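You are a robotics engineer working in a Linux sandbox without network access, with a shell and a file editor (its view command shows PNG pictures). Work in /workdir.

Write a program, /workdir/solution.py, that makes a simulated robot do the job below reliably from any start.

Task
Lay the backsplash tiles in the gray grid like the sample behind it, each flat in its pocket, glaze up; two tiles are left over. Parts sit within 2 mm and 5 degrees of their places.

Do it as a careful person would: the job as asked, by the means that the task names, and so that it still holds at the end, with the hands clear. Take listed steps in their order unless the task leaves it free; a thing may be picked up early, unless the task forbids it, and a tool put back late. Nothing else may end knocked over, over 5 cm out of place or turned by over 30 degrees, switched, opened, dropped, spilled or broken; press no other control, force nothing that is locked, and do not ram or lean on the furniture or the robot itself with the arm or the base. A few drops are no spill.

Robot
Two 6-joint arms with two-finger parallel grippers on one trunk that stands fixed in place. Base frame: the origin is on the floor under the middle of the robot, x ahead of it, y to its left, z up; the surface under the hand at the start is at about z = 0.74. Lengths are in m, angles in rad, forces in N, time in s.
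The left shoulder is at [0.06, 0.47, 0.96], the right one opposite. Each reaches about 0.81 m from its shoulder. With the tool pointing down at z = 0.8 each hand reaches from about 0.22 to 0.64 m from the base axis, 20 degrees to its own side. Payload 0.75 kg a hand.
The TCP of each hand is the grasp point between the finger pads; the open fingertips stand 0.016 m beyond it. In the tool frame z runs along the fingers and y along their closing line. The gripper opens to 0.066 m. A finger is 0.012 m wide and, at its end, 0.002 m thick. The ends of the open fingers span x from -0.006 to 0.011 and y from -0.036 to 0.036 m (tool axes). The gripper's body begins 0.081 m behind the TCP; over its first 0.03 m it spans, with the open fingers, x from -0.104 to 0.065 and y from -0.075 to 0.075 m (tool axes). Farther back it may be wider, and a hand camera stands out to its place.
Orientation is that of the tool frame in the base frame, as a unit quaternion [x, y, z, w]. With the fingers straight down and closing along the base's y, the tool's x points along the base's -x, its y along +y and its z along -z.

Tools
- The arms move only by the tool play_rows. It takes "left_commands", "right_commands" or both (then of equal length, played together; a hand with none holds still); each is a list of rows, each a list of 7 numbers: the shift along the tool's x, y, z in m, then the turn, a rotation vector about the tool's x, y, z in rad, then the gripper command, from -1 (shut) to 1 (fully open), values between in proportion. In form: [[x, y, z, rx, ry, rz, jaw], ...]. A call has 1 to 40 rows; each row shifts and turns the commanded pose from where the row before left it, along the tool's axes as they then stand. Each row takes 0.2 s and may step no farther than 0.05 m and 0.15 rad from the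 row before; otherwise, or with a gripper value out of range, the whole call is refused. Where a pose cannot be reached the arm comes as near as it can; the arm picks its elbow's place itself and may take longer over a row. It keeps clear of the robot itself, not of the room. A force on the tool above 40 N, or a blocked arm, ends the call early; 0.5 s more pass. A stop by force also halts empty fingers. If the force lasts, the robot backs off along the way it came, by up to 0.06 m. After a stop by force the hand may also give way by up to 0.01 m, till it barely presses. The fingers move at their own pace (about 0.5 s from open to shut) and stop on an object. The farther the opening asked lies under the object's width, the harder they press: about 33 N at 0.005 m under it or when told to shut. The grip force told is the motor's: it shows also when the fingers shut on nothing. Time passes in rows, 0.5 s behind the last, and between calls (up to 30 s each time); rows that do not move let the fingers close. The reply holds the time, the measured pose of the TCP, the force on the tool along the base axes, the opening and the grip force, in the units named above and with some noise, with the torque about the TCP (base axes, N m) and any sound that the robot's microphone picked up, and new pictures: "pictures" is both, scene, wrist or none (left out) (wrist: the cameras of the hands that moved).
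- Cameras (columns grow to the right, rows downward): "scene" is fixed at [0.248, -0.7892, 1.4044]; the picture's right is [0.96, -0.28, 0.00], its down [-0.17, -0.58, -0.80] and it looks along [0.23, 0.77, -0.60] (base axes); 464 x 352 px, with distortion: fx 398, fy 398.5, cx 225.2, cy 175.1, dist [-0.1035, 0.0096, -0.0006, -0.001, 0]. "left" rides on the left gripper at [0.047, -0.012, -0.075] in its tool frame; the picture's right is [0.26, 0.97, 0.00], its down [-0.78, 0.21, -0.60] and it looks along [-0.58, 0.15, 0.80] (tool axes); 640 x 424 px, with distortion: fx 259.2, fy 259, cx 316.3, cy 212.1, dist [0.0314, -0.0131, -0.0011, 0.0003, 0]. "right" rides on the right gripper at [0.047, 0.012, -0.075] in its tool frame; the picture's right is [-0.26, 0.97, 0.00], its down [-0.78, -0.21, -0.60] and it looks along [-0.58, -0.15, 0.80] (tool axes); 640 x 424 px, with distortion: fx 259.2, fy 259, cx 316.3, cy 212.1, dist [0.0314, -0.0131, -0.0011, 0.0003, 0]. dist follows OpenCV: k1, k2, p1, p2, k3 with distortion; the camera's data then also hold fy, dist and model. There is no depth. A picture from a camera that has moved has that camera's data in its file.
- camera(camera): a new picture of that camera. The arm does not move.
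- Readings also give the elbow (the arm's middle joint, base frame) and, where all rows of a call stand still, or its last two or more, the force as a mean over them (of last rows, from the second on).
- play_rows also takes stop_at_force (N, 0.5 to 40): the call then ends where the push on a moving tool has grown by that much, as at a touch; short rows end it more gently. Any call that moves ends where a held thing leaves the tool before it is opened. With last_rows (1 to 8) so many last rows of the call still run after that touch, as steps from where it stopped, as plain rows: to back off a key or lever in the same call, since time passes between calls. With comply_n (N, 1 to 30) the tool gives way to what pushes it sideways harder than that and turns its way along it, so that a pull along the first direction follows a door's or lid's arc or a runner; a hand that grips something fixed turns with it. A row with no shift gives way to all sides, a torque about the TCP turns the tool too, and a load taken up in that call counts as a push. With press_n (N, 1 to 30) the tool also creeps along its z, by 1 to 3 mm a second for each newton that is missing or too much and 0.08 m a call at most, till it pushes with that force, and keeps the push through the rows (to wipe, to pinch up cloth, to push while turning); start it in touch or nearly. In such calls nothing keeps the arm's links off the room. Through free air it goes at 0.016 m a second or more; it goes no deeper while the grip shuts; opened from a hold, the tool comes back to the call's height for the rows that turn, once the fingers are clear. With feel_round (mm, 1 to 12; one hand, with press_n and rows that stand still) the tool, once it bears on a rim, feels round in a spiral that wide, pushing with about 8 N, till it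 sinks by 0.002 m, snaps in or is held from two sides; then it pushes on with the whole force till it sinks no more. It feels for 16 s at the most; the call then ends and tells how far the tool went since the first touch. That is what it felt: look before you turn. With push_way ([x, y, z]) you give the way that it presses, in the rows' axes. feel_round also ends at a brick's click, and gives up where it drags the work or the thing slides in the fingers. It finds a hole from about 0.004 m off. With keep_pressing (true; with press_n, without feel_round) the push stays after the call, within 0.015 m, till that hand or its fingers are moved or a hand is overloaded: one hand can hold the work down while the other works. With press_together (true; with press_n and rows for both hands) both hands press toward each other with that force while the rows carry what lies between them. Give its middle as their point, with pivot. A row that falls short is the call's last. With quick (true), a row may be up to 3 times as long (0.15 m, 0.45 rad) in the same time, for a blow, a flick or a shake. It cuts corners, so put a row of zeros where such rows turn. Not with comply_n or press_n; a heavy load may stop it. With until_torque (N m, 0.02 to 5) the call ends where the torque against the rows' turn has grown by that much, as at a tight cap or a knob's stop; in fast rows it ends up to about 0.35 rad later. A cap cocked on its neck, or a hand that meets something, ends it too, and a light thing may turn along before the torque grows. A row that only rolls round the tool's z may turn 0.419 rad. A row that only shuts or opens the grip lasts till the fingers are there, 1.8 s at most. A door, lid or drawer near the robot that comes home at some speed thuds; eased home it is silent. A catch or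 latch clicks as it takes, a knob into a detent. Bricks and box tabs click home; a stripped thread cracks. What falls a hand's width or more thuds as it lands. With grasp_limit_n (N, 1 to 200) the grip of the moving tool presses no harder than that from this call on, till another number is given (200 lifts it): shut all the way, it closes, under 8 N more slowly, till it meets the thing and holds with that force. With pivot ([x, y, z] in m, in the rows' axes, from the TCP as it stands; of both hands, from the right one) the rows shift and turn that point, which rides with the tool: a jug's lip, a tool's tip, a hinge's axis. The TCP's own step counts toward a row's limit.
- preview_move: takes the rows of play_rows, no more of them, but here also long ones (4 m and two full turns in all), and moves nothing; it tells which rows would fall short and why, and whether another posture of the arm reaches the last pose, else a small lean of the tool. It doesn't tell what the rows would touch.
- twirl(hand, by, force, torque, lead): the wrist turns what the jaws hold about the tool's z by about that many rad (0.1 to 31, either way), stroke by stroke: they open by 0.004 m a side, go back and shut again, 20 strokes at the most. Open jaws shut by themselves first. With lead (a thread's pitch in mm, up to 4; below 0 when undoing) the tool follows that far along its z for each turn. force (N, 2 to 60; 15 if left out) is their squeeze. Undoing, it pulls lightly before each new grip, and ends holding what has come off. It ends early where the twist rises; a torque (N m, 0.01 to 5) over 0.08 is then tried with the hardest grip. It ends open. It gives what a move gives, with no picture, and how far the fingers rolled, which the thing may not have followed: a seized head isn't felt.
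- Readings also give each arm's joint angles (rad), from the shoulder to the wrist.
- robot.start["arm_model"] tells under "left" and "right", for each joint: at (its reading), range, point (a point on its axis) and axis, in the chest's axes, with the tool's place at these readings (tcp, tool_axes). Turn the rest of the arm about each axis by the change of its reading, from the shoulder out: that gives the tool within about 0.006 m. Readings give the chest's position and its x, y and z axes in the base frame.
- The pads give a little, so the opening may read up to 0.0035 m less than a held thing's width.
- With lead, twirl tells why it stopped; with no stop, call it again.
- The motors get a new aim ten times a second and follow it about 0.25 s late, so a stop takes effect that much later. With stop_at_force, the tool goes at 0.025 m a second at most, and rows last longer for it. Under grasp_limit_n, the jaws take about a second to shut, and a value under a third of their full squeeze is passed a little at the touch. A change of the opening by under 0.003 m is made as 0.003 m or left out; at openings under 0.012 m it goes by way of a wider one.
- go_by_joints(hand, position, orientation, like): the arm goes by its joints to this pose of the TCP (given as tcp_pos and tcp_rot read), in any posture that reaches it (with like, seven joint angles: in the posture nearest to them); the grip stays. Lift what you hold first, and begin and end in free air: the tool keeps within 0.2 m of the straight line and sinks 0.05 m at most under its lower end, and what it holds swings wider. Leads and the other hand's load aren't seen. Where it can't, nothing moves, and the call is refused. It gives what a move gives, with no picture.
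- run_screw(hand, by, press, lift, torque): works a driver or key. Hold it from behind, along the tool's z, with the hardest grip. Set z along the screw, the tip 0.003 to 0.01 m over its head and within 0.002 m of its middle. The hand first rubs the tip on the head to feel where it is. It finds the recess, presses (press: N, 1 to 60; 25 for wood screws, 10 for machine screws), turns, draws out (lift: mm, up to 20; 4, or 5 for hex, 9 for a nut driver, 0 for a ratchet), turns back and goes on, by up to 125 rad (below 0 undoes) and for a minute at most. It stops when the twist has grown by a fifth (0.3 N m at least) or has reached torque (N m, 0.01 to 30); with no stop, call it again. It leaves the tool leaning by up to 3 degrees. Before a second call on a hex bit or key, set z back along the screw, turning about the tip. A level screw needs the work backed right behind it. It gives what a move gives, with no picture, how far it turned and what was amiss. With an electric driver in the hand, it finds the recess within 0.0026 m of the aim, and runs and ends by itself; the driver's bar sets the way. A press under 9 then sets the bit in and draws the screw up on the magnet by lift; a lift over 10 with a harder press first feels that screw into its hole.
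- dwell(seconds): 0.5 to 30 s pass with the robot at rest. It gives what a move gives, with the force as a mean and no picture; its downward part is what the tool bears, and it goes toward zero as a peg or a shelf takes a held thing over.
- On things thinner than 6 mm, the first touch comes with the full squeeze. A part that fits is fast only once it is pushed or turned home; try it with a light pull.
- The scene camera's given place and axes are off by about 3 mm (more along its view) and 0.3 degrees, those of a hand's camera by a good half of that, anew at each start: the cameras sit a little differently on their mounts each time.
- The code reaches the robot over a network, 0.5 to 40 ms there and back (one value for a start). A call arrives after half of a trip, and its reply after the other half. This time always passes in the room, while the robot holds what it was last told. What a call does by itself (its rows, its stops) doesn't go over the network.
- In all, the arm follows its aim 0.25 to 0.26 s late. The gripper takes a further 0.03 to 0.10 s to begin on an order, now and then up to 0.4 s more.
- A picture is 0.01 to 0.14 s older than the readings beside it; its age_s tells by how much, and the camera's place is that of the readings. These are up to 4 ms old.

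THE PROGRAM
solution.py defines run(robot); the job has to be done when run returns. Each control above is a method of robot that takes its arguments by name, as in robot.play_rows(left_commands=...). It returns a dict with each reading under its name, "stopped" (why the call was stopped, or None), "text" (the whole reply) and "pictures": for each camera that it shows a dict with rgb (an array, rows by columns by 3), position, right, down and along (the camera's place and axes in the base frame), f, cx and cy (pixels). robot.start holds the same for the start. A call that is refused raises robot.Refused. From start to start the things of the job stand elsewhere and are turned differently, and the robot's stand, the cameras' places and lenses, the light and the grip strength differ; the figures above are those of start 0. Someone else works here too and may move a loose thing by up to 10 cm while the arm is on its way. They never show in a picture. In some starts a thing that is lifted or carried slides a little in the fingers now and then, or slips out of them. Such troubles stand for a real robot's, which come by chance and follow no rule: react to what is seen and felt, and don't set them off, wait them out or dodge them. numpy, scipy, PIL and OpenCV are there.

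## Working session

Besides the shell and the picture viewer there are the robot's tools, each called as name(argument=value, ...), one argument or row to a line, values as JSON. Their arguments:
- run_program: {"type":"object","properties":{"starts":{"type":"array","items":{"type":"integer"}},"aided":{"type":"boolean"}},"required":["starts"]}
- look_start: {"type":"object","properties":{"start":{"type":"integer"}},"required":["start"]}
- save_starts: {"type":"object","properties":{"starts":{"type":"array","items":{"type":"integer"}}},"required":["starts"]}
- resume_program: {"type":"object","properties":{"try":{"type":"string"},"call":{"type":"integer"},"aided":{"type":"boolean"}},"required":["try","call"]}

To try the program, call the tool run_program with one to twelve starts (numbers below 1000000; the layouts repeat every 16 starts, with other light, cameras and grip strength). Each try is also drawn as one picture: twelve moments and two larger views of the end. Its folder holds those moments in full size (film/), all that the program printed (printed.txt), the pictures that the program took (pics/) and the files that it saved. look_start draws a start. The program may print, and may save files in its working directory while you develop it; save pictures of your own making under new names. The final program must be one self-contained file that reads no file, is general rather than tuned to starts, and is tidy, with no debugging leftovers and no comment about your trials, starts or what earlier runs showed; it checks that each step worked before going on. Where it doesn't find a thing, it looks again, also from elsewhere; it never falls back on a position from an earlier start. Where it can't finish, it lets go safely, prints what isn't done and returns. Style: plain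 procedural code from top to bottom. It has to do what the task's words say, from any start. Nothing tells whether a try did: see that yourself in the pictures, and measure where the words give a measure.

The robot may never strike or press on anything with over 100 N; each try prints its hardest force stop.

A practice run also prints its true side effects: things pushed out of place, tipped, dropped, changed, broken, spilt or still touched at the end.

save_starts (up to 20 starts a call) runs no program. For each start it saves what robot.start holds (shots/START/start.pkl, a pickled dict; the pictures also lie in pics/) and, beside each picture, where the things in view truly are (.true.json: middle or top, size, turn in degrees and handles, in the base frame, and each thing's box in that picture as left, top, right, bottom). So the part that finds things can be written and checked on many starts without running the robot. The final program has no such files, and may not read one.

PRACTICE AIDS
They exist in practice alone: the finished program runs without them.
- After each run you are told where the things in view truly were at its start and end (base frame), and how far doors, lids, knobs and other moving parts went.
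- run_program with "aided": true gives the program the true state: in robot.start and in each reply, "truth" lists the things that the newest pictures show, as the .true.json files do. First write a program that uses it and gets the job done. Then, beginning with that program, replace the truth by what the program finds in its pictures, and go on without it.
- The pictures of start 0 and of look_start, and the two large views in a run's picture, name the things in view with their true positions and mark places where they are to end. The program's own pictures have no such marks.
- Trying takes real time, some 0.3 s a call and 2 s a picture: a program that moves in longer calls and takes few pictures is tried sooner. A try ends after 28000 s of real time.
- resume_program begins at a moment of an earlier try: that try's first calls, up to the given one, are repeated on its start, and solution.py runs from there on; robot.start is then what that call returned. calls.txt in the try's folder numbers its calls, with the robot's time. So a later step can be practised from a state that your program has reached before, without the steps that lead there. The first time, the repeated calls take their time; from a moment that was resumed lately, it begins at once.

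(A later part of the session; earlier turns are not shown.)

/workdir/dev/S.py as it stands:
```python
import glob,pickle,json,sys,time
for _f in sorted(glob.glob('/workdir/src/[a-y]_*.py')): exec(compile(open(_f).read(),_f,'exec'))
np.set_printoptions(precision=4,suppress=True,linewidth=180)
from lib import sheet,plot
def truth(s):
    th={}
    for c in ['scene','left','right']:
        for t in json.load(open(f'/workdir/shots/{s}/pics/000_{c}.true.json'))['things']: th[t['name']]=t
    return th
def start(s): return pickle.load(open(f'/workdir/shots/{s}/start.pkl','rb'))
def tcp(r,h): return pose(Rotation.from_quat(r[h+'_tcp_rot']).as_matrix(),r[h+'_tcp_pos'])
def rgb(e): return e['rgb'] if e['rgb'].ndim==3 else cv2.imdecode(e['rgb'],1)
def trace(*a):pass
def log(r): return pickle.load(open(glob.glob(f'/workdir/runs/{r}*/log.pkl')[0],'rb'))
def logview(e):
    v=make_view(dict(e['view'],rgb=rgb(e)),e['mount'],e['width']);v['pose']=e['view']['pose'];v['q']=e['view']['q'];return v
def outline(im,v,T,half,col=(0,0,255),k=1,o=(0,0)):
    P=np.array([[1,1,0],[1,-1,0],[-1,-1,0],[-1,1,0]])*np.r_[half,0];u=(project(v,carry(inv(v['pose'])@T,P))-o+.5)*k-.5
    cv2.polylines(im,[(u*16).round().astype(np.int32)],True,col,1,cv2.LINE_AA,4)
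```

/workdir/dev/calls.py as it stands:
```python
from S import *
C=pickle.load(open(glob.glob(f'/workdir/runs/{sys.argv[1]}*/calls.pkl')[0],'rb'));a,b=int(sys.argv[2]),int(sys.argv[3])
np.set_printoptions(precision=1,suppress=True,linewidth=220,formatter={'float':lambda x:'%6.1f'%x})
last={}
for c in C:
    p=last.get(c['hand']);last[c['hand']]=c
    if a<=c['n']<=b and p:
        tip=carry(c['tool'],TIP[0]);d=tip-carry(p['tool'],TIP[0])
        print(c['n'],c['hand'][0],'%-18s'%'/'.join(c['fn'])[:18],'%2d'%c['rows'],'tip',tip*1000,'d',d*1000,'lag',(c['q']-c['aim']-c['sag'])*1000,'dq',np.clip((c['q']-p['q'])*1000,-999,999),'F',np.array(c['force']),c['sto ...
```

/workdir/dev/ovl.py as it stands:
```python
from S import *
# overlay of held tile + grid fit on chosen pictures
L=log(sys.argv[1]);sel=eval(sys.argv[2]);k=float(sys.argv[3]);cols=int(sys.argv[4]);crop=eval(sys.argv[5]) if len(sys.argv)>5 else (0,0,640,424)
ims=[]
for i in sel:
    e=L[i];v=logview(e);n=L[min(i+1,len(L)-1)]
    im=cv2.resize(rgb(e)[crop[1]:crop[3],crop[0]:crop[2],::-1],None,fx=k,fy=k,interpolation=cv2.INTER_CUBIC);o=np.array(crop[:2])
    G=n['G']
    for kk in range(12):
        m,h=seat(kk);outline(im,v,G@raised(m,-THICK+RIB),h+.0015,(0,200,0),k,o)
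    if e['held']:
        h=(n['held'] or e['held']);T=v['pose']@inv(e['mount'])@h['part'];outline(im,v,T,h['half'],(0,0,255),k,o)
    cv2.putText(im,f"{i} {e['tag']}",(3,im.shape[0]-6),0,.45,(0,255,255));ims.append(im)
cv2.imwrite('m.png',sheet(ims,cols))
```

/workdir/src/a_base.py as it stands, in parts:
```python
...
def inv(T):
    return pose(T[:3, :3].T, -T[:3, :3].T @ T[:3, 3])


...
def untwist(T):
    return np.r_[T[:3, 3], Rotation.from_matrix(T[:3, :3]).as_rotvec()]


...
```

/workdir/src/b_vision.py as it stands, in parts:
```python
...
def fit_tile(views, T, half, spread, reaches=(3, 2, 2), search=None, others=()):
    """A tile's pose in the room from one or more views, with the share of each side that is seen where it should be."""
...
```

View /workdir/dev/m.png

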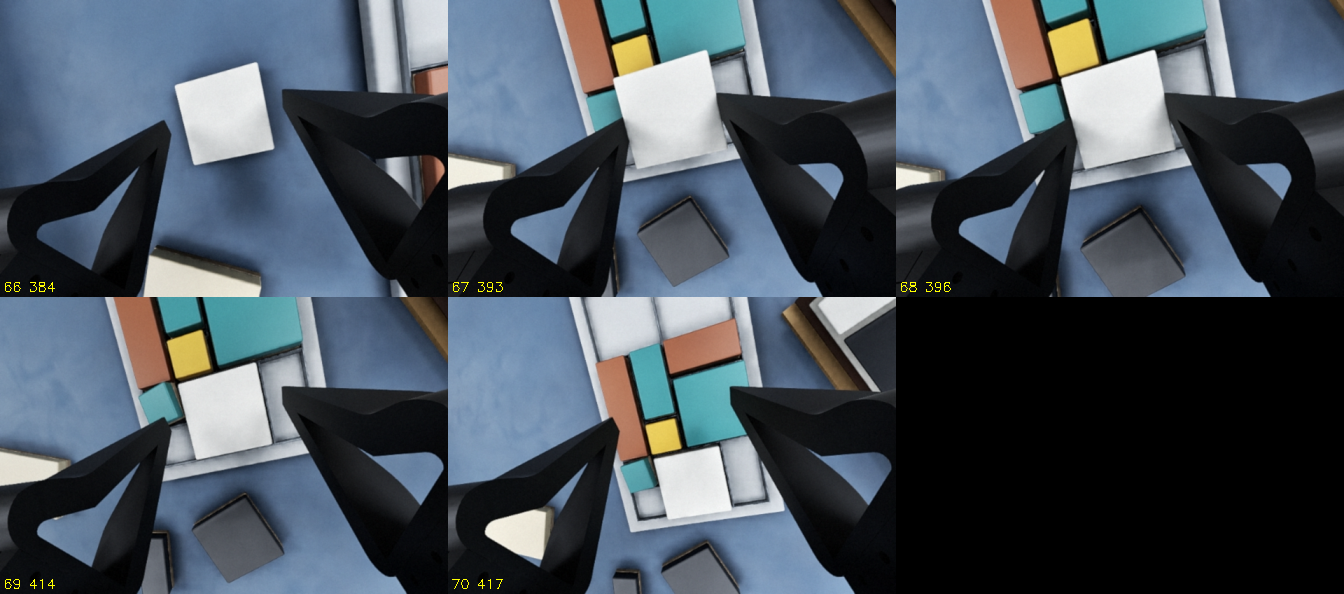

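```bash
cd /workdir/runs;  grep "=====\|good\|drag\|searched\|blocked\|landed" 016_start8/trace.txt | cut -c1-150
```

```text
[62 p19] ===== small yellow tile ('left', array([0.01, 0.01]), (0.0), (0.0), False)
[81 p22] ===== small yellow tile ('right', array([0.01, 0.01]), (0.1), (0.1), True)
[105 p26] landed [ 0.56 -0.08 -1.22  1.61 -5.58  2.92] ('TRUE', array([-0.4,  0.3,  1. ]), (-0.0), 0)
[114 p28] good True ('TRUE', array([-0.4,  0.3, -0. ]), (-0.0), 0)
[114 p28] ===== short teal tile ('left', array([0.03, 0.01]), (1.5), (2.3), True)
[171 p34] landed [  0.05  -0.12  -1.21  -5.24 -12.42 -11.81] ('TRUE', array([ 0.8, -0.4, -0. ]), (1.0), 0)
[180 p36] good True ('TRUE', array([ 0.8, -0.4, -0. ]), (1.0), 0)
[180 p36] ===== small teal tile ('right', array([0.01, 0.01]), (0.0), (0.1), True)
[204 p40] blocked [-1.51  0.26 -3.86 -3.04  3.31 -1.09] ('TRUE', array([1.5, 2. , 4. ]), (1.0), 1)
[215 p41] blocked [-1.56  0.73 -4.15 -1.7   2.61 -0.3 ] ('TRUE', array([1.5, 2. , 4. ]), (1.0), 1)
[224 p42] landed [ -0.14   0.32  -1.25   0.55 -10.05   3.57] ('TRUE', array([1.3, 0.6, 1. ]), (1.0), 1)
[233 p44] good True ('TRUE', array([ 1.3,  0.6, -0. ]), (-0.0), 0)
[233 p44] ===== short brown tile ('left', array([0.01, 0.03]), (0.6), (1.6), True)
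[258 p48] blocked [-0.99  0.28 -4.71 -2.94 -7.49 -4.22] ('TRUE', array([1.5, 0.2, 1. ]), (1.0), 4)
[272 p49] blocked [-0.76  0.05 -4.62 -0.88  3.45 -1.52] ('TRUE', array([ 1.3, -1.2,  1. ]), (-0.0), 4)
[280 p50] blocked [-0.77  0.07 -4.37  0.5  -0.79 -1.02] ('TRUE', array([ 0.7, -0.4,  1. ]), (1.0), 4)
[292 p51] blocked [-0.65  0.7  -4.89 -9.31  1.62 -6.29] ('TRUE', array([ 0.7, -0.4,  1. ]), (1.0), 4)
[305 p52] blocked [-1.02  0.4  -4.04 -5.31 -0.96 -9.51] ('TRUE', array([ 0.1,  0.4, -0. ]), (1.0), 2)
[320 p53] blocked [-0.65 -0.19 -3.77 -3.37  8.75  2.22] ('TRUE', array([ 1.2, -0.2, -0. ]), (-1.0), 2)
[330 p54] ===== short brown tile ('right', array([0.03, 0.01]), (0.1), (0.1), True)
[365 p58] landed [ 0.15 -0.5  -1.31  0.58  4.55  2.39] ('TRUE', array([-0.2,  0. ,  1. ]), (-1.0), 0)
[374 p60] good True ('TRUE', array([ 0. ,  1.4, -0. ]), (-1.0), 0)
[374 p60] ===== long brown tile None
[374 p60] ===== square teal tile ('left', array([0.03, 0.03]), (0.1), (0.1), False)
[395 p63] ===== square teal tile ('right', array([0.03, 0.03]), (0.1), (1.0), True)
[435 p68] landed [ 0.33  0.6  -2.08 -8.21 -8.14  2.19] ('TRUE', array([-0.5,  0.3, -0. ]), (-0.0), 0)
[444 p70] good True ('TRUE', array([ 0.9,  0.1, -0. ]), (-0.0), 0)
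[444 p70] ===== square white tile ('left', array([0.03, 0.03]), (0.1), (0.1), False)
[466 p73] ===== square white tile ('right', array([0.03, 0.03]), (0.0), (1.0), True)
[493 p77] landed [ 0.65 -0.16 -2.63  0.03 -5.47  0.81] ('TRUE', array([1. , 0.2, 1. ]), (-0.0), 1)
[502 p79] good True ('TRUE', array([ 1. ,  0.2, -0. ]), (-0.0), 0)
[502 p79] ===== square black tile ('right', array([0.03, 0.03]), (0.1), (0.3), True)
[522 p83] blocked [ 0.13 -1.76 -4.82 -1.93  1.72  5.79] ('TRUE', array([0.9, 1.5, 4. ]), (-0.0), 0)
[550 p85] blocked [-0.57 -2.54 -5.2   1.84  6.14  2.61] ('TRUE', array([1.1, 2.9, 4. ]), (1.0), 0)
[560 p86] landed [-0.81  0.7  -1.69 14.76 11.81  4.81] ('TRUE', array([ 1.3, -0.7, -0. ]), (-0.0), 1)
[569 p88] good True ('TRUE', array([ 1.3, -0.7, -0. ]), (-0.0), 0)
[569 p88] ===== small cream tile ('left', array([0.01, 0.01]), (0.1), (0.1), False)
[593 p91] ===== small cream tile ('right', array([0.01, 0.01]), (0.0), (0.9), True)
[610 p94] grid searched None
[619 p97] grid searched ((160), (0.7))
[628 p100] grid searched ((157), (0.69))
[643 p103] ===== small cream tile ('right', array([0.01, 0.01]), (0.0), (0.9), True)
[658 p106] grid searched None
[667 p109] grid searched ((173), (0.69))
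[672 p110] grid searched ((131), (0.68))
[680 p111] ===== small cream tile ('right', array([0.01, 0.01]), (0.0), (0.9), True)
[698 p115] grid searched None
[706 p116] ===== short black tile ('right', array([0.01, 0.03]), (0.6), (1.8), True)
[750 p121] landed [ -0.25  -0.22  -2.62 -11.27 -21.09  -7.72] ('TRUE', array([-0.1,  1.2, -0. ]), (1.0), 1)
[759 p123] good True ('TRUE', array([-0.1,  1.2, -0. ]), (0.0), 0)
[759 p123] ===== short white tile ('right', array([0.01, 0.03]), (0.1), (0.4), True)
[793 p127] landed [ 0.52  0.98 -1.2   8.76  2.87 -3.05] ('TRUE', array([-0.3, -1. ,  1. ]), (1.0), 1)
[802 p129] good True ('TRUE', array([-0.3, -1. , -0. ]), (1.0), 0)
[802 p129] ===== large cream tile ('right', array([0.04, 0.03]), (0.0), (0.0), False)
[821 p132] ===== large cream tile ('left', array([0.04, 0.03]), (0.1), (0.9), True)
[859 p136] landed [ -2.5   -0.26  -2.09 -11.92 -12.67  -1.8 ] ('TRUE', array([ 3.1, -0.8,  2. ]), (0.0), 3)
[936 p148] good False ('TRUE', array([ 4.5, -4.6, 15. ]), (0.0), 25)
[936 p148] ===== small cream tile ('right', array([0.01, 0.01]), (0.0), (0.9), True)
[954 p151] grid searched None
[975 p155] blocked [ 0.4  -0.19 -3.97 -3.75 -2.45 -5.22] ('TRUE', array([-0.4, -1. ,  2. ]), (0.0), 2)
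[986 p156] landed [ 0.72 -0.13 -2.42 -3.78 -8.35 -2.16] ('TRUE', array([0.3, 0.7, 1. ]), (1.0), 2)
[995 p158] good True ('TRUE', array([ 0.8, -0.1, -0. ]), (-0.0), 0)
[995 p158] ===== long brown tile None
[995 p158] drag ('right', (2.5583175525477624))
[1007 p160] dragged 0.0237 [-0.07 -0.02  0.  ]
[1012 p161] ===== long brown tile ('right', array([0.04, 0.01]), (0.2), (0.9), True)
[1027 p164] grid searched None
[1034 p166] grid searched None
[1042 p168] grid searched None
[1053 p170] ===== long brown tile ('right', array([0.04, 0.01]), (0.5), (1.1), True)
[1080 p174] blocked [-0.87 -2.28 -4.66 -0.11  9.16 -2.17] ('TRUE', array([0.8, 1.9, 5. ]), (1.0), 1)
[1085 p175] grid searched None
[1094 p176] ===== long brown tile ('right', array([0.04, 0.01]), (0.5), (1.1), True)
[1115 p180] grid searched None
```

```bash
cd /workdir/runs;  grep -v "travel\|study\|match\|rivals" 016_start8/trace.txt | awk -F'[[ ]' '($2>=233 && $2<=275) || ($2>=604 && $2<=630) || ($2>=830 && $2<=936)' | cut -c1-190; cd ../dev; python ovl.py 016_start8 "[46,47,48,93,96,135,136,138,150]" 0.7 3
```

```text
[233 p44] grid 26 299 0.89 [-0.15  0.51  0.09  0.19  1.25 -1.05]
[233 p44] seat 1.0 [1. 1. 1. 1.] [ 0.42  0.36  0.39  0.31 -0.13 -2.68] [0.39 0.39 0.39 0.4 ] ('TRUE', array([ 1.3,  0.6, -0. ]), (-0.0), 0)
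[233 p44] seat 1.0 [1. 1. 1. 1.] [ 0.48  0.4   0.75 11.03 -6.61 -2.53] [0.53 0.8  0.69 0.97] ('TRUE', array([ 1.3,  0.6, -0. ]), (-0.0), 0)
[233 p44] good True ('TRUE', array([ 1.3,  0.6, -0. ]), (-0.0), 0)
[233 p44] ===== short brown tile ('left', array([0.01, 0.03]), (0.6), (1.6), True)
[239 p45] first True 1.0 [1.   1.   1.   0.86] [ 0.93 -1.39  0.82 -1.04 -0.61  4.24]
[241 p46] second 0.99 [1.   0.93 1.   0.93] [ 1.13 -1.36  1.27 -0.28 -2.02  2.72]
[243 p46] settled 1 [ 0.3  -0.55  0.84 -2.4   2.35  0.66]
[244 p46] down [-0.13 -1.29  2.23 -7.12  2.31  1.05]
[246 p46] shut 0.0514 33.2 [ 0.15 -1.6   2.33 -6.67  2.06 -0.76]
[249 p47] held 0.86 [1.   0.14 0.8  0.  ] [-0.1  -0.03 -1.05 -0.58  1.33  1.  ]
[249 p47] grid 26 286 0.94 [ 0.76 -0.52  0.3   1.49  2.04  1.06]
[250 p47] settled 0 [-0.34  0.46 -0.14  2.37 -2.93 -1.92]
[251 p47] settled 0 [ 0.08 -0.53  1.7  -2.35 -4.5   0.18]
[252 p48] held 0.82 [0.9  0.14 0.8  0.  ] [-0.3  -0.19 -0.58 -0.38  0.77  3.37]
[252 p48] grid 12 257 0.93 [ 0.3   0.2   0.03  0.19 -1.14 -0.4 ]
[255 p48] settled 3 [ 0.01  0.32  1.13 -0.8   0.29  0.18]
[255 p48] over 0 1 [-0.48  0.42 -5.37 -0.8   0.29  0.18] [ 0.26 -0.06] [ 0.83  1.14  0.72 -0.18  0.79 -2.85] ('TRUE', array([ 0.7, -0.4,  2. ]), (-0.0), 4)
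[258 p48] blocked [-0.99  0.28 -4.71 -2.94 -7.49 -4.22] ('TRUE', array([1.5, 0.2, 1. ]), (1.0), 4)
[259 p48] settled 0 [ 0.8   0.55  1.81 -1.11 -4.52 -0.45]
[260 p49] held 0.86 [1.   0.14 0.8  0.  ] [-0.31  0.11 -0.54  0.02  0.64  3.37]
[260 p49] grid 12 263 0.94 [-0.16 -0.34 -0.09  0.45 -0.69  2.41]
[269 p49] settled 9 [ 0.46  0.27 -0.3   2.06  6.62 -0.95]
[269 p49] over 1 1 [-0.45  0.43 -6.8   2.06  6.62 -0.95] [ 0.28 -0.05] [ 0.83  1.13  0.74 -0.18  0.77 -2.84] ('TRUE', array([ 0.7, -0.4,  3. ]), (-0.0), 4)
[272 p49] blocked [-0.76  0.05 -4.62 -0.88  3.45 -1.52] ('TRUE', array([ 1.3, -1.2,  1. ]), (-0.0), 4)
[273 p49] settled 0 [ 0.07  0.29  0.57 -0.55 -3.14 -1.59]
[274 p50] held 0.82 [1.   0.14 0.7  0.  ] [-0.29 -0.22 -0.69 -0.58  0.91  1.22]
[274 p50] grid 12 264 0.9 [0.03 0.08 0.1  0.58 0.69 0.59]
[604 p93] settled 2 [ 0.11 -0.51  0.87 -2.18 -1.65 -2.68]
[605 p93] down [-0.03 -0.11  0.85 -1.45 -0.15  0.22]
[607 p93] shut 0.0233 32.9 [ 0.09 -0.22  0.86  1.05 -1.54 -5.04]
[610 p94] held 0.94 [1.   0.14 0.86 0.14] [-0.26 -0.08  0.59  0.08  0.21 -0.35]
[610 p94] grid 26 126 0.61 [-0.47  0.22  0.49  1.23 -0.5   1.92]
[610 p94] grid searched None
[619 p97] held 0.94 [1.   0.14 0.86 0.14] [-0.45 -0.    0.59 -0.01  0.24 -1.06]
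[619 p97] grid 26 133 0.63 [ 0.17  0.26  0.28  1.62 -0.88 -1.49]
[619 p97] grid searched ((160), (0.7))
[619 p97] grid 14 134 0.64 [-0.02  0.11  0.27  1.59 -0.87  1.01]
[628 p100] held 0.94 [1.   0.14 0.86 0.14] [-0.56  0.04  0.55  0.04  0.52 -0.68]
[628 p100] grid 26 134 0.62 [ 0.21  0.26  0.26  1.78 -1.25  1.43]
[628 p100] grid searched ((157), (0.69))
[628 p100] grid 14 134 0.62 [-0.02  0.11  0.25  1.73 -1.23  1.22]
[831 p134] settled 1 [ 0.34  0.83 -0.37  3.31 -2.31  5.87]
[833 p134] down [ 0.77  0.3  -0.2  -2.46  0.19  4.39]
[835 p134] shut 0.0518 33.0 [ 0.47  0.07 -0.22 -3.88  1.53  4.06]
[839 p135] held 0.95 [1.   0.62 1.   0.77] [ 0.43  0.01  0.51 -3.22 -0.09  3.36]
[839 p135] grid 26 66 0.93 [-0.04  0.55 -0.35  2.06  0.88 -1.58]
[842 p135] settled 2 [ 0.44  0.66  0.6   3.61 -0.05 -2.71]
[846 p135] unsettled [-2.15  0.52 -5.8  -0.54 -7.73  1.3 ]
[847 p136] held 0.92 [1.   0.54 1.   0.77] [  0.5   -0.03   0.48  -1.51 -16.35   3.96]
[847 p136] grid 12 71 0.93 [ 0.31 -0.19  0.29  1.55  0.55 -1.53]
[853 p136] settled 6 [-0.02  0.07 -0.03 -9.57 -4.52  3.28]
[853 p136] over 0 1 [-0.88  0.27 -6.53 -9.57 -4.52  3.28] [ 0.29 -0.07] [ 0.85  0.98  0.99 -0.16  0.84 -2.85] ('TRUE', array([ 1.7, -0.6,  7. ]), (0.0), 7)
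[859 p136] landed [ -2.5   -0.26  -2.09 -11.92 -12.67  -1.8 ] ('TRUE', array([ 3.1, -0.8,  2. ]), (0.0), 3)
[861 p136] released 1 0.0548 [ -2.13  -1.12  -1.39 -12.   -12.61  -1.96] ('TRUE', array([2.5, 0. , 2. ]), (0.0), 3)
[865 p137] grid 26 116 0.92 [-0.21 -0.37 -0.22  3.2   0.2  -0.51]
[868 p138] grid 26 197 0.85 [ 0.11 -0.38  0.04  0.96  0.68  1.68]
[868 p138] seat 0.59 [0.   0.5  1.   0.62] [ 2.18 -0.04 -0.19 -1.12 -1.88 -9.7 ] [-0.24 -0.29 -0.08 -0.14] ('TRUE', array([2.5, 0. , 2. ]), (0.0), 3)
[868 p138] seat 1.0 [1.   1.   1.   0.65] [  2.57   0.68   2.25   0.39 -44.04   0.18] [0.45 0.47 4.02 4.04] ('TRUE', array([2.5, 0. , 2. ]), (0.0), 3)
[868 p138] wipe 0 1 [ 4.27  4.27  0.83  1.91 -3.   -2.98  0.51 -0.54]
[874 p139] grid 26 141 0.88 [-0.05  0.07  0.77 -0.11 -0.71  1.03]
[877 p139] wipe from [-1.78  1.26  0.46  5.17  7.75  0.5 ]
[878 p139] wipe to [-4.82  1.03  0.35  0.47  8.3   7.96]
[885 p140] grid 26 120 0.94 [-0.11  0.32 -0.04  1.66  0.1  -0.78]
[888 p141] grid 26 195 0.85 [ 0.26 -0.27  0.14 -0.37 -1.02  2.94]
[888 p141] seat 0.76 [0.55 0.58 1.   0.69] [  1.79  -0.15   0.23   0.1   -0.94 -16.23] [0.19 0.2  0.27 0.27] ('TRUE', array([ 1.7, -0.6,  2. ]), (0.0), 3)
[888 p141] seat 1.0 [1.   1.   1.   0.65] [  1.82   0.47   2.33   1.33 -43.49  -5.45] [0.53 0.61 4.06 4.13] ('TRUE', array([ 1.7, -0.6,  2. ]), (0.0), 3)
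[888 p141] wipe 0 0 [ 2.89  2.58  0.89  1.5  -2.07 -2.34  0.96 -0.54]
[895 p142] grid 26 137 0.89 [-0.09  0.13  0.27 -0.3  -0.55 -4.16]
[898 p142] wipe from [-2.42 -0.34 -0.11  5.48  8.5   0.82]
[899 p142] wipe to [-8.06  1.02 -0.23 -2.8   5.2  11.37]
[906 p143] grid 26 133 0.94 [-0.06  0.28  0.17  1.77 -0.29  0.2 ]
[909 p144] grid 26 209 0.87 [ 0.03 -0.41  0.31 -0.57 -1.16  3.45]
[909 p144] seat 0.76 [0.5  0.62 1.   0.69] [  1.82  -0.17   0.24   0.15  -0.65 -16.17] [0.21 0.22 0.26 0.27] ('TRUE', array([ 1.7, -0.6,  2. ]), (0.0), 3)
[909 p144] seat 1.0 [1.   1.   1.   0.69] [  1.82   0.41   2.23  -0.53 -41.36  -6.05] [0.56 0.54 3.91 3.89] ('TRUE', array([ 1.7, -0.6,  2. ]), (0.0), 3)
[909 p144] wipe 0 0 [ 2.01  1.7   0.81  1.33 -2.02 -2.35  1.02 -0.48]
[915 p145] grid 26 134 0.88 [-0.1  -0.05  0.58 -1.43  0.44 -1.27]
[918 p145] wipe from [-0.61  2.4  -0.24 15.51  0.49 -1.69]
[919 p145] wipe to [-7.34  0.5   0.21  0.7   7.36  8.01]
[926 p146] grid 26 124 0.95 [-0.08  0.34 -0.3   2.33  0.42 -2.65]
[929 p147] grid 26 192 0.86 [ 0.44 -0.31  0.15  0.26 -0.82  2.01]
[929 p147] seat 0.75 [0.5  0.58 1.   0.69] [  1.79  -0.2    0.25   0.22  -0.97 -16.38] [0.2  0.21 0.28 0.29] ('TRUE', array([ 1.7, -0.6,  2. ]), (0.0), 3)
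[929 p147] seat 1.0 [1.   1.   1.   0.65] [  1.77   0.39   2.32  -0.82 -45.13  -6.09] [0.51 0.47 4.16 4.13] ('TRUE', array([ 1.7, -0.6,  2. ]), (0.0), 3)
[929 p147] wipe 1 1 [ 1.27  0.96  0.77  1.37 -2.03 -2.37  1.12 -0.47]
[932 p148] grid 26 106 0.85 [0.13 0.2  0.11 1.26 0.22 0.82]
[933 p148] wipe from [-1.77 -2.34  2.53 -7.38  1.38 -6.79]
[934 p148] wipe to [-4.08 -0.58  3.65 -7.02  3.37 -3.6 ]
[936 p148] good False ('TRUE', array([ 4.5, -4.6, 15. ]), (0.0), 25)
[936 p148] ===== small cream tile ('right', array([0.01, 0.01]), (0.0), (0.9), True)
```

View /workdir/dev/m.png

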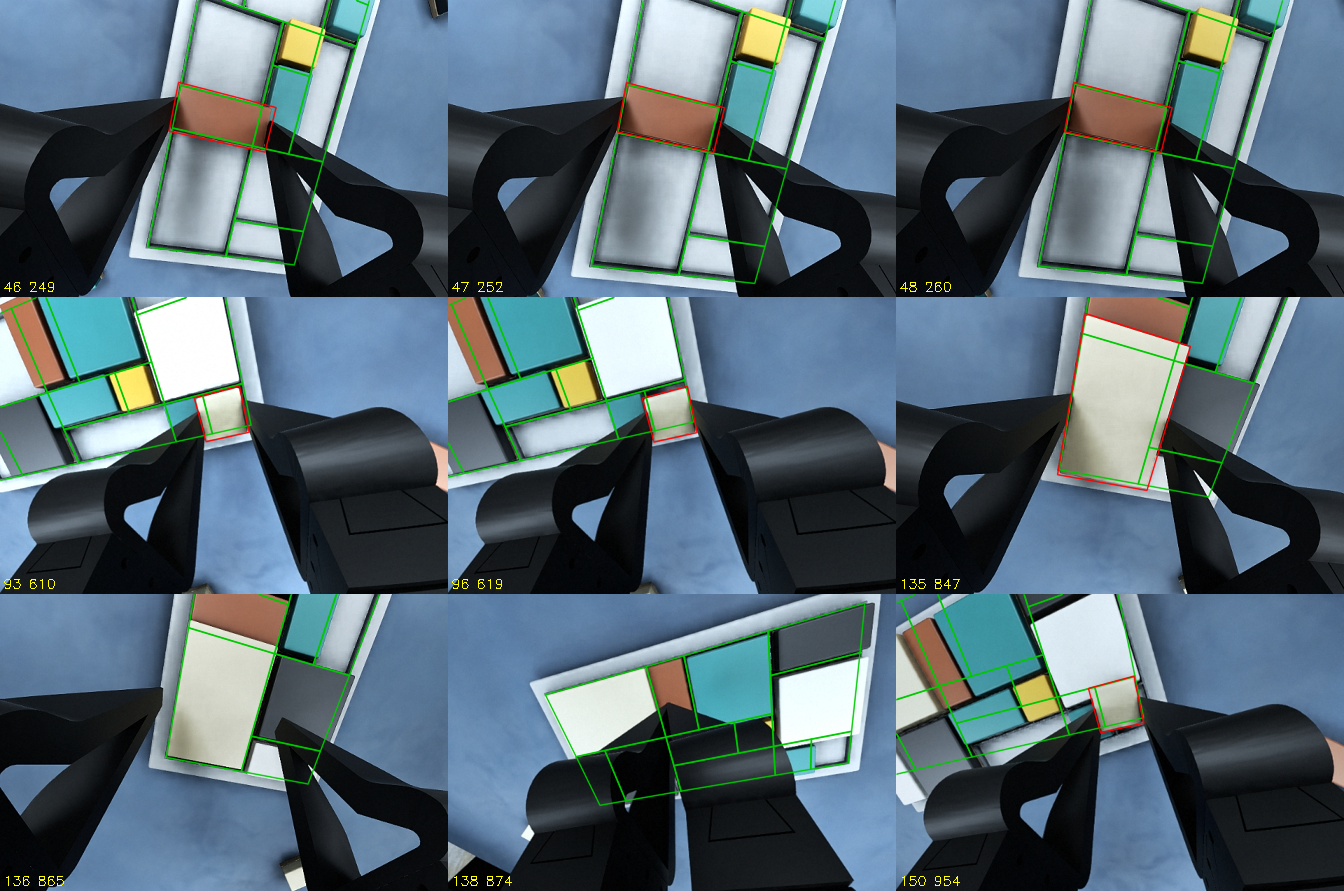

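```bash
cd /workdir/dev; python calls.py 016_start8 836 862 | cut -c1-215; echo; python calls.py 016_start8 242 259 | cut -c1-215; cat > t14.py <<'E'
from S import *
NAMES=['large cream','short brown','square teal','short black','square white','short white','square black','short teal','small yellow','long brown','small teal','small cream']
for r in sys.argv[1:]:
  L=log(r)
  for i,e in enumerate(L[:-1]):
    if e['held']:
        t=e['truth'][NAMES[e['held']['pocket']]+' tile'];h=L[i+1]['held'] or e['held'];T=e['view']['pose']@inv(e['mount'])@h['part']
        tilt=np.degrees(np.arccos(T[2,2]))
        if abs(tilt-t['tilt'])>1.5:print(r,i,e['tag'],e['hand'],NAMES[h['pocket']],h['half'],'tilt',round(tilt,1),t['tilt'],'dz',round((T[2,3]-.006-t['centre'][2])*1000,1))
E
python t14.py 016_start{2,5,7,8,10,11,13,14,15}
```

```text
836 l follow/travel      40 tip [ 488.8    1.7  795.0] d [ 167.7   83.1   47.3] lag [  11.0  -42.5   -3.4   22.9   25.6  270.5] dq [-209.3  -21.1 -133.7 -382.4   97.1 -999.0] F [  -6.7    6.8   -0.2] 
837 l follow/travel       5 tip [ 496.0    6.6  780.6] d [   7.3    4.9  -14.4] lag [   0.9  -15.1   -4.7    3.0   -1.9    3.1] dq [ -10.2   27.5   -1.3  -19.8  -27.5 -267.4] F [   0.9   -0.6    1.7] 
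840 l follow/lay          3 tip [ 495.9    9.4  773.0] d [  -0.1    2.8   -7.7] lag [   4.3  -14.4   -5.3    6.0    6.6    6.4] dq [  -1.7   11.1    2.6   -4.9   -3.5   -7.6] F [  -0.9    0.8    0.0] 
841 l settle/lay          2 tip [ 497.5    9.3  773.3] d [   1.6   -0.1    0.3] lag [  -1.7   16.0    7.0    1.5   -2.4   -4.7] dq [  -0.5   -1.6    5.2   -7.3  -12.4   -0.4] F [   1.8   -2.0   -4.5] 
842 l settle/lay          2 tip [ 496.8    8.4  774.9] d [  -0.7   -0.9    1.6] lag [  -0.7   17.6   -2.7    0.8    3.1   -2.3] dq [   0.5   -1.1   -4.4    6.7    6.9    2.3] F [   0.9   -1.0   -4.0] 
843 l follow/lay          3 tip [ 501.0    4.8  771.4] d [   4.2   -3.6   -3.5] lag [  -1.3  -16.6   -3.8    3.4    4.0    1.0] dq [  -0.5   20.1  -23.6   -3.8   -8.9   -0.5] F [  -6.2    7.0    3.3] 
844 l settle/lay          2 tip [ 500.5    5.0  771.7] d [  -0.4    0.2    0.4] lag [  -1.0  -18.2  -10.7   -1.1    2.5   -0.2] dq [   0.2    4.0  -12.4    2.3   18.0   -8.7] F [  -5.3    5.7    3.2] 
845 l settle/lay          2 tip [ 500.6    5.0  771.8] d [   0.0   -0.0    0.0] lag [  -1.6  -19.8   -9.1    1.3    1.8   -8.4] dq [  -0.4    4.3  -10.8    3.1   12.7   -0.8] F [  -5.2    5.5    3.7] 
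846 l settle/lay          2 tip [ 500.6    4.9  771.8] d [   0.0   -0.1    0.0] lag [  -1.1  -21.9   -6.6    1.9   -1.0   -7.2] dq [   0.0    3.4   -8.3    1.0    9.2    0.5] F [  -5.4    7.5    4.1] 
848 l settle/lay          2 tip [ 500.7    4.6  771.9] d [   0.1   -0.3    0.1] lag [  -0.2  -19.2  -15.3   -2.3    6.9    7.4] dq [   1.0    7.2  -17.0   -1.5   18.5    2.5] F [   0.9    0.0    3.1] 
849 l settle/lay          2 tip [ 500.6    4.8  771.5] d [  -0.2    0.2   -0.3] lag [  -1.6  -23.5   -3.6    3.0   -3.0    2.1] dq [  -0.4    2.6   -5.3    2.3    6.9   -6.2] F [  -5.1    5.7    3.7] 
850 l settle/lay          2 tip [ 500.3    5.1  770.9] d [  -0.3    0.3   -0.6] lag [  -1.0  -22.6   -7.6    1.1    0.8   -5.4] dq [   0.2    4.7   -9.3    0.3   12.1    1.5] F [  -5.3    4.6    4.2] 
851 l settle/lay          2 tip [ 500.2    5.1  770.9] d [  -0.1   -0.0   -0.0] lag [  -1.4  -26.3   -0.5    2.7   -6.6    3.7] dq [  -0.2    0.9   -2.3    1.7    2.9   -1.4] F [  -2.3    1.8    3.7] 
852 l settle/lay          2 tip [ 499.1    6.1  768.5] d [  -1.1    0.9   -2.4] lag [  -0.8  -23.8   -2.7    4.2   -2.9   -1.7] dq [   0.4    5.2   -4.4    0.6    9.0   -6.3] F [  -5.2    6.3    3.1] 
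853 l settle/lay          2 tip [ 498.2    7.6  766.5] d [  -0.9    1.6   -2.0] lag [  -0.6   16.5   -7.2    0.9    1.1   -8.4] dq [   0.6  -16.3   45.0   -9.5  -45.3    9.3] F [   5.7   -6.9   -5.0] 
854 l sink/lay            5 tip [ 499.3    7.6  764.5] d [   1.1    0.0   -1.9] lag [  -1.8  -21.3   -6.8   -2.0    2.0    2.5] dq [  -0.6    7.5   -8.5   -2.6    2.4    5.1] F [  -4.3    4.5    3.8] 
855 l sink/lay            2 tip [ 499.3    7.3  763.4] d [   0.0   -0.3   -1.2] lag [  -0.4  -21.0   -9.7   -0.3    9.5   -2.4] dq [   0.8    7.0  -11.4   -1.0    9.9    0.2] F [  -5.2    6.1    4.3] 
856 l sink/lay            2 tip [ 499.3    7.3  763.2] d [  -0.0   -0.0   -0.1] lag [  -1.5  -24.6   -1.6    2.6    3.2   -3.8] dq [  -0.3    1.6   -3.4    1.9    3.7   -1.1] F [  -5.0    6.2    4.7] 
857 l sink/lay            2 tip [ 499.3    7.3  763.2] d [   0.0    0.0    0.0] lag [  -1.2  -26.1    1.7    0.7   -0.4   -2.6] dq [   0.0    0.0    0.0    0.0    0.0    0.0] F [  -5.0    5.6    4.2] 
858 l sink/lay            2 tip [ 499.8    7.1  762.1] d [   0.5   -0.2   -1.1] lag [  -1.6  -25.6   -2.5    0.9   -0.3   -3.2] dq [  -0.4    4.1   -4.2    0.2    0.1   -0.6] F [  -3.2    4.4    6.9] 
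859 l sink/lay            2 tip [ 499.8    7.0  762.0] d [  -0.0   -0.1   -0.1] lag [  -1.1  -27.0    1.1    0.6   -0.3   -2.5] dq [   0.1    0.5   -0.7   -0.0    0.2    0.1] F [  -3.5    4.6    6.3] 
860 l relax/let_go        1 tip [ 499.7    6.9  762.2] d [  -0.1   -0.1    0.2] lag [  -0.9   -4.0    1.7    0.6   -0.0   -2.4] dq [   0.3   -0.3   -0.1   -0.0    0.4    0.2] F [  -1.3    0.8   -0.7] 
861 l set_opening/let_go  3 tip [ 500.1    7.9  761.3] d [   0.3    1.0   -0.9] lag [  -2.5   -2.6    7.8    0.7   -4.2   -3.5] dq [  -1.6   -0.8    4.8    0.1   -4.2   -1.1] F [  -0.5    1.3   -1.9] 
862 l follow/lay          3 tip [ 500.5    7.1  774.8] d [   0.4   -0.9   13.4] lag [  -0.6   14.6    1.1   -2.1   -4.6    5.8] dq [   0.6  -22.4   -1.9    1.3   19.8    0.8] F [   4.9   -5.2   -2.7] 

242 l follow/take         3 tip [ 370.3  207.3  748.2] d [  -3.2    2.7  -10.2] lag [  -6.4  -12.0   -6.5    0.5   -0.8    0.1] dq [   4.8   22.1    8.9  -13.4  -13.9   29.7] F [   0.8   -1.2    1.9] 
243 l settle/take         2 tip [ 371.3  205.8  749.9] d [   1.0   -1.5    1.7] lag [  -0.2   15.0    1.5    3.6    1.4   -4.3] dq [   0.5   -3.5   -1.6   -1.9   -0.8    0.6] F [   0.2   -0.1   -2.9] 
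244 l sink/take           3 tip [ 371.0  206.7  747.0] d [  -0.2    0.8   -2.9] lag [  -1.7  -12.9    2.4    1.0   -3.7   -1.5] dq [  -1.1    7.3   -0.7   -0.4   -2.6   -0.1] F [  -0.6    2.4    2.1] 
245 l relax/take          1 tip [ 369.8  207.4  746.7] d [  -1.2    0.7   -0.3] lag [   1.1   -2.5    4.9    2.8    1.7   -0.5] dq [   1.8    0.3    1.8    1.4    2.8    0.8] F [  -1.1    1.1    0.0] 
246 l set_opening/take    4 tip [ 370.6  206.7  746.9] d [   0.8   -0.7    0.2] lag [  -0.0   -2.9    3.6    2.2   -0.9    0.8] dq [  -1.2   -0.4   -1.2   -0.6   -2.6    1.3] F [   0.5   -0.8   -0.9] 
247 l follow/travel      21 tip [ 543.3  -24.8  778.3] d [ 172.7 -231.5   31.3] lag [   0.7  -24.3   16.8    1.5   -3.0    5.9] dq [-151.1  443.4 -999.0  549.1 -174.3 -999.0] F [  -5.9    7.0    1.2] 
250 l follow/lay          3 tip [ 545.9  -27.1  775.2] d [   2.5   -2.3   -3.1] lag [  -0.6  -14.1    2.0    5.5    6.7    0.6] dq [  -0.1   24.7  -38.7    0.1   12.8   -6.8] F [  -7.1    8.4    1.4] 
251 l follow/lay          3 tip [ 546.3  -26.3  763.9] d [   0.5    0.7  -11.3] lag [  -1.1  -13.6   -2.3    2.4    4.9   -4.5] dq [  -0.5   21.0   -3.9   -5.6  -14.8    1.0] F [  -4.3    6.0    2.3] 
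253 l settle/lay          2 tip [ 546.6  -27.2  763.9] d [   0.3   -0.8    0.0] lag [  -0.2   -4.4    8.0    0.5   -6.4   -2.1] dq [   0.2   -2.2    7.3   -0.6  -12.4   -0.6] F [   2.7   -3.6   -1.2] 
254 l settle/lay          2 tip [ 546.4  -27.0  763.8] d [  -0.2    0.2   -0.1] lag [  -0.4   -1.2   -0.7    4.5    3.0   -4.7] dq [   0.3    0.9   -2.3   -0.6    4.1    0.1] F [  -3.9    4.7    0.4] 
255 l settle/lay          2 tip [ 546.6  -27.2  764.0] d [   0.2   -0.2    0.2] lag [  -1.3   -1.7    0.3    8.8   -1.1   -8.5] dq [  -0.6    0.4   -1.3    2.8   -0.3   -2.1] F [   4.5   -4.4   -0.6] 
256 l sink/lay            3 tip [ 547.1  -27.2  763.3] d [   0.5   -0.0   -0.7] lag [  -0.3  -13.8  -12.5    0.6   10.2    0.5] dq [   0.4    7.4  -14.0   -2.7   10.9    2.9] F [  -7.7    9.9    4.3] 
257 l sink/lay            2 tip [ 547.1  -27.3  763.3] d [   0.0   -0.1    0.0] lag [  -1.0  -22.2    2.9    4.8   -2.7   -1.3] dq [  -0.3   -0.6    1.4    1.6   -1.9    1.1] F [  -5.4    6.6    5.2] 
258 l sink/lay            2 tip [ 547.1  -27.4  763.3] d [   0.0   -0.1    0.0] lag [  -0.1  -19.7  -12.7    3.0   12.7   -3.6] dq [   0.5    6.0  -14.2   -0.2   13.5   -1.2] F [  -9.6    9.7    6.1] 
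259 l follow/lay          3 tip [ 545.7  -26.8  763.3] d [  -1.4    0.6   -0.0] lag [   0.7   13.8   -3.7   -0.9   -1.1    3.2] dq [  -0.1  -12.5   26.7    1.9  -17.8   -2.4] F [   2.5   -3.5   -2.1] 
016_start2 34 159 right small teal [0.0125 0.0125] tilt 0.4 2 dz 0.9
016_start5 73 395 right small cream [0.0125 0.0125] tilt 0.6 3 dz 3.6
016_start5 74 402 right small cream [0.0125 0.0125] tilt 0.7 3 dz 3.1
016_start5 85 469 right short white [0.0125 0.0265] tilt 0.3 2 dz 2.4
016_start5 86 474 right short white [0.0125 0.0265] tilt 0.2 3 dz 2.6
016_start7 52 273 right long brown [0.0405 0.0125] tilt 0.1 2 dz 1.2
016_start8 46 249 left short brown [0.0125 0.0265] tilt 0.5 4 dz 3.9
016_start8 47 252 left short brown [0.0125 0.0265] tilt 0.4 4 dz 4.3
016_start8 48 260 left short brown [0.0125 0.0265] tilt 0.3 4 dz 4.2
016_start8 49 274 left short brown [0.0125 0.0265] tilt 0.2 4 dz 3.9
016_start8 50 282 left short brown [0.0125 0.0265] tilt 0.4 4 dz 3.7
016_start8 51 295 left short brown [0.0125 0.0265] tilt 0.5 4 dz 3.7
016_start8 53 324 left short brown [0.0125 0.0265] tilt 0.4 2 dz 3.5
016_start8 62 389 left square teal [0.0265 0.0265] tilt 0.3 5 dz 4.0
016_start8 72 460 left square white [0.0265 0.0265] tilt 0.6 4 dz 3.4
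016_start8 81 515 right square black [0.0265 0.0265] tilt 1.0 3 dz 1.1
016_start8 82 519 right square black [0.0265 0.0265] tilt 0.3 2 dz 1.2
016_start8 152 960 right small cream [0.0125 0.0125] tilt 12.3 10 dz 2.2
016_start8 153 963 right small cream [0.0125 0.0125] tilt 0.3 2 dz 2.4
016_start8 154 971 right small cream [0.0125 0.0125] tilt 0.1 2 dz 1.8
016_start8 155 978 right small cream [0.0125 0.0125] tilt 0.2 2 dz 2.2
016_start13 29 117 left short teal [0.0265 0.0125] tilt 0.8 3 dz 1.5
016_start13 30 124 left short teal [0.0265 0.0125] tilt 0.4 3 dz 1.7
016_start13 70 395 right square black [0.0265 0.0265] tilt 0.3 2 dz 1.7
016_start13 84 483 right short black [0.0265 0.0125] tilt 0.4 3 dz 2.9
016_start14 39 185 right small teal [0.0125 0.0125] tilt 0.4 4 dz 2.1
016_start14 40 188 right small teal [0.0125 0.0125] tilt 0.3 4 dz 2.2
016_start14 41 196 right small teal [0.0125 0.0125] tilt 0.4 4 dz 1.9
016_start14 46 223 left short brown [0.0125 0.0265] tilt 0.5 4 dz 2.8
016_start14 81 466 left small cream [0.0125 0.0125] tilt 0.3 4 dz 3.2
016_start15 55 304 right square teal [0.0265 0.0265] tilt 0.7 4 dz 1.1
016_start15 56 312 right square teal [0.0265 0.0265] tilt 0.4 3 dz 0.7
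```

```bash
cd /workdir/dev; cat > hd.py <<'E'
from S import *
NAMES=['large cream','short brown','square teal','short black','square white','short white','square black','short teal','small yellow','long brown','small teal','small cream']
D=[]
for r in sys.argv[1:]:
  L=log(r)
  for i,e in enumerate(L[:-1]):
    if e['held'] and e['fn'] in('sight_pocket','set_down'):
        e=dict(e,run=r,i=i,t=e['truth'][NAMES[e['held']['pocket']]+' tile'],name=NAMES[e['held']['pocket']]);e.pop('truth');e.pop('tiles');D.append(e)
pickle.dump(D,open('/tmp/held.pkl','wb'));print(len(D))
E
python hd.py 016_start{2,5,7,8,10,11,13,14,15}; cat > t15.py <<'E'
from S import *
np.set_printoptions(precision=2,suppress=True,linewidth=200)
D=pickle.load(open('/tmp/held.pkl','rb'));R=[]
for e in D:
    v=logview(e);h=e['held'];tool=v['pose']@inv(e['mount']);t=e['t'];T0=tool@h['grasp']
    f=fit_tile([v],T0,h['half'],[0.005,0.0003,0.003,0.005,0.06,0.005],(3,2,2,1.5),search=20)
    T=f['pose'];tilt=np.degrees(np.arccos(T[2,2]));dz=(T[2,3]-.006-t['centre'][2])*1000;dz0=(T0[2,3]-.006-t['centre'][2])*1000
    u=untwist(inv(T0)@T);R.append([tilt,t['tilt'],dz,dz0,np.degrees(u[4]),u[2]*1000,f['share'],h['half'][0],h['half'][1]])
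    if t['tilt']>=3 or abs(tilt-t['tilt'])>2.5:print(e['run'][4:],e['i'],e['name'],h['half']*1000,'tilt %.1f'%tilt,t['tilt'],'dz %.1f was %.1f'%(dz,dz0),u[:3]*1000,np.degrees(u[3:]),'%.2f'%f['share'],f['sides'])
R=np.array(R)
for hh in np.unique(R[:,7:],axis=0):
    m=(R[:,7:]==hh).all(1)&(R[:,1]<=1);print(hh*1000,m.sum(),'pitch',R[m,4].mean().round(2),R[m,4].std().round(2),'dz',R[m,2].mean().round(2),R[m,2].std().round(2),'dz0',R[m,3].mean().round(2),R[m,3].std().round(2))
E
python t15.py
```

```text
337
start2 90 short black [12.5 26.5] tilt 3.8 1 dz 0.4 was 0.6 [ 0.08 -0.01 -0.21] [ 0.01 -4.4   0.15] 0.91 [0.9  0.14 1.   0.14]
start5 73 small cream [12.5 12.5] tilt 0.5 3 dz 3.6 was 3.6 [ 0.88 -0.11  0.03] [-0.   -0.03 -0.05] 1.00 [1.   0.14 1.   0.14]
start5 74 small cream [12.5 12.5] tilt 0.6 3 dz 3.4 was 3.1 [ 0.84 -0.14  0.31] [ 0.   -0.11 -0.01] 1.00 [1.   0.14 1.   0.14]
start5 86 short white [12.5 26.5] tilt 1.3 3 dz 3.3 was 2.8 [ 0.29 -0.16  0.5 ] [-0.04 -1.42 -0.1 ] 0.91 [1.   0.14 1.   0.  ]
start7 100 short black [12.5 26.5] tilt 2.6 0 dz 0.0 was 0.3 [ 0.31 -0.1  -0.31] [ 0.02 -2.82  0.11] 0.96 [1.   0.14 1.   0.14]
start8 46 short brown [12.5 26.5] tilt 0.8 4 dz 1.7 was 5.0 [ 0.06  0.05 -3.23] [-0.02 -1.    0.11] 0.87 [1.   0.14 0.8  0.14]
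start8 47 short brown [12.5 26.5] tilt 2.4 4 dz 1.3 was 4.9 [ 0.34  0.02 -3.64] [-0.02  2.08  0.1 ] 0.96 [1.   0.   1.   0.29]
start8 48 short brown [12.5 26.5] tilt 2.2 4 dz 1.1 was 4.7 [ 0.33  0.01 -3.63] [-0.02  1.9   0.11] 0.96 [1.   0.   1.   0.29]
start8 49 short brown [12.5 26.5] tilt 1.9 4 dz 0.9 was 4.6 [ 0.29  0.04 -3.62] [-0.01  1.79  0.14] 0.91 [1.   0.14 0.8  0.29]
start8 50 short brown [12.5 26.5] tilt 1.6 4 dz 2.3 was 4.5 [-0.22  0.25 -2.18] [-0.   -1.73  0.04] 0.83 [1.   0.14 0.7  0.14]
start8 51 short brown [12.5 26.5] tilt 1.5 4 dz 1.7 was 4.4 [-0.13  0.11 -2.72] [-0.02 -1.48 -0.01] 0.87 [1.   0.   0.9  0.14]
start8 62 square teal [26.5 26.5] tilt 5.6 5 dz -0.2 was 4.0 [-0.11 -0.38 -4.17] [-0.07  5.33  0.11] 0.97 [1.  0.6 1.  0.7]
start8 72 square white [26.5 26.5] tilt 3.6 4 dz 0.2 was 3.4 [ 0.53  0.05 -3.19] [0.05 3.31 0.09] 0.97 [1.  0.6 1.  0.7]
start8 81 square black [26.5 26.5] tilt 2.3 3 dz 0.9 was 1.7 [ 0.22 -0.08 -0.86] [-0.02  2.05  0.01] 0.88 [0.7 0.6 1.  0.6]
start8 169 long brown [40.5 12.5] tilt 2.6 0 dz -0.3 was 3.1 [ 1.23  0.09 -3.4 ] [0.01 2.78 0.2 ] 1.00 [1.   0.77 1.   0.62]
start10 104 large cream [40.5 26.5] tilt 3.0 0 dz 1.4 was 0.5 [-0.93 -0.06  0.94] [-0.04 -3.48  0.03] 0.88 [1.   0.46 1.   0.77]
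start10 122 long brown [40.5 12.5] tilt 2.7 0 dz 0.8 was 0.2 [ 1.24 -0.22  0.58] [ 0.02  2.34 -0.03] 0.88 [1.   0.62 1.   0.62]
start11 72 short black [26.5 12.5] tilt 4.1 0 dz 3.6 was 0.3 [1.5  0.32 3.32] [ 0.01  4.04 -0.05] 0.88 [1.  0.5 1.  0.4]
start13 29 short teal [26.5 12.5] tilt 2.0 3 dz 0.8 was 3.3 [-0.86 -0.02 -2.51] [-0.    1.56  0.02] 1.00 [1.  0.4 1.  0.7]
start13 30 short teal [26.5 12.5] tilt 0.3 3 dz 1.1 was 3.4 [-0.99  0.08 -2.33] [-0.01  0.33  0.21] 0.96 [1.  0.4 1.  0.6]
start13 84 short black [26.5 12.5] tilt 2.4 3 dz 2.5 was 5.4 [ 1.06  0.26 -2.92] [0.02 2.82 0.02] 0.85 [1.   0.5  0.71 0.5 ]
start14 39 small teal [12.5 12.5] tilt 1.8 4 dz 2.2 was 2.1 [ 0.48 -0.28  0.1 ] [-0.02  1.48 -0.05] 1.00 [1.   0.29 1.   0.29]
start14 40 small teal [12.5 12.5] tilt 1.3 4 dz 1.8 was 2.6 [-0.02 -0.2  -0.75] [-0.    1.1   0.01] 0.94 [1.   0.29 0.86 0.14]
start14 41 small teal [12.5 12.5] tilt 1.7 4 dz 0.6 was 2.3 [ 0.   -0.17 -1.71] [ 0.02 -1.8  -0.04] 1.00 [1.   0.29 1.   0.29]
start14 46 short brown [12.5 26.5] tilt 0.9 4 dz 0.8 was 2.8 [ 1.04  0.05 -2.04] [0.02 0.67 0.09] 0.96 [1.   0.14 1.   0.14]
start14 81 small cream [12.5 12.5] tilt 0.6 4 dz 1.9 was 3.2 [ 0.22  0.01 -1.27] [0.   0.62 0.03] 1.00 [1.   0.14 1.   0.14]
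start15 49 long brown [40.5 12.5] tilt 3.6 0 dz 1.0 was 3.2 [ 1.11  0.08 -2.16] [0.01 3.68 0.18] 0.91 [1.   0.77 1.   0.38]
start15 50 long brown [40.5 12.5] tilt 2.7 0 dz 0.9 was 3.0 [ 0.89  0.05 -2.1 ] [0.01 2.71 0.25] 0.88 [1.   0.62 1.   0.54]
start15 55 square teal [26.5 26.5] tilt 3.7 4 dz 1.5 was 3.0 [ 0.97 -0.05 -1.52] [-0.02  3.67 -0.11] 1.00 [1.  0.6 1.  0.6]
start15 56 square teal [26.5 26.5] tilt 2.3 3 dz 1.6 was 2.6 [ 0.79 -0.09 -1.07] [-0.03  3.31 -0.12] 0.88 [1.  0.6 1.  0.2]
[12.5 12.5] 75 pitch -0.05 0.7 dz 1.8 0.87 dz0 0.55 0.76
[12.5 26.5] 39 pitch -0.02 1.44 dz 2.03 1.04 dz0 0.97 0.79
[26.5 12.5] 44 pitch 0.1 1.09 dz 1.42 0.66 dz0 0.71 0.79
[26.5 26.5] 80 pitch -0.18 0.73 dz 1.45 0.53 dz0 1.03 1.17
[40.5 12.5] 39 pitch 0.56 1.44 dz 1.0 0.47 dz0 0.74 1.39
[40.5 26.5] 28 pitch -0.41 0.85 dz 1.37 0.49 dz0 0.88 0.52
```

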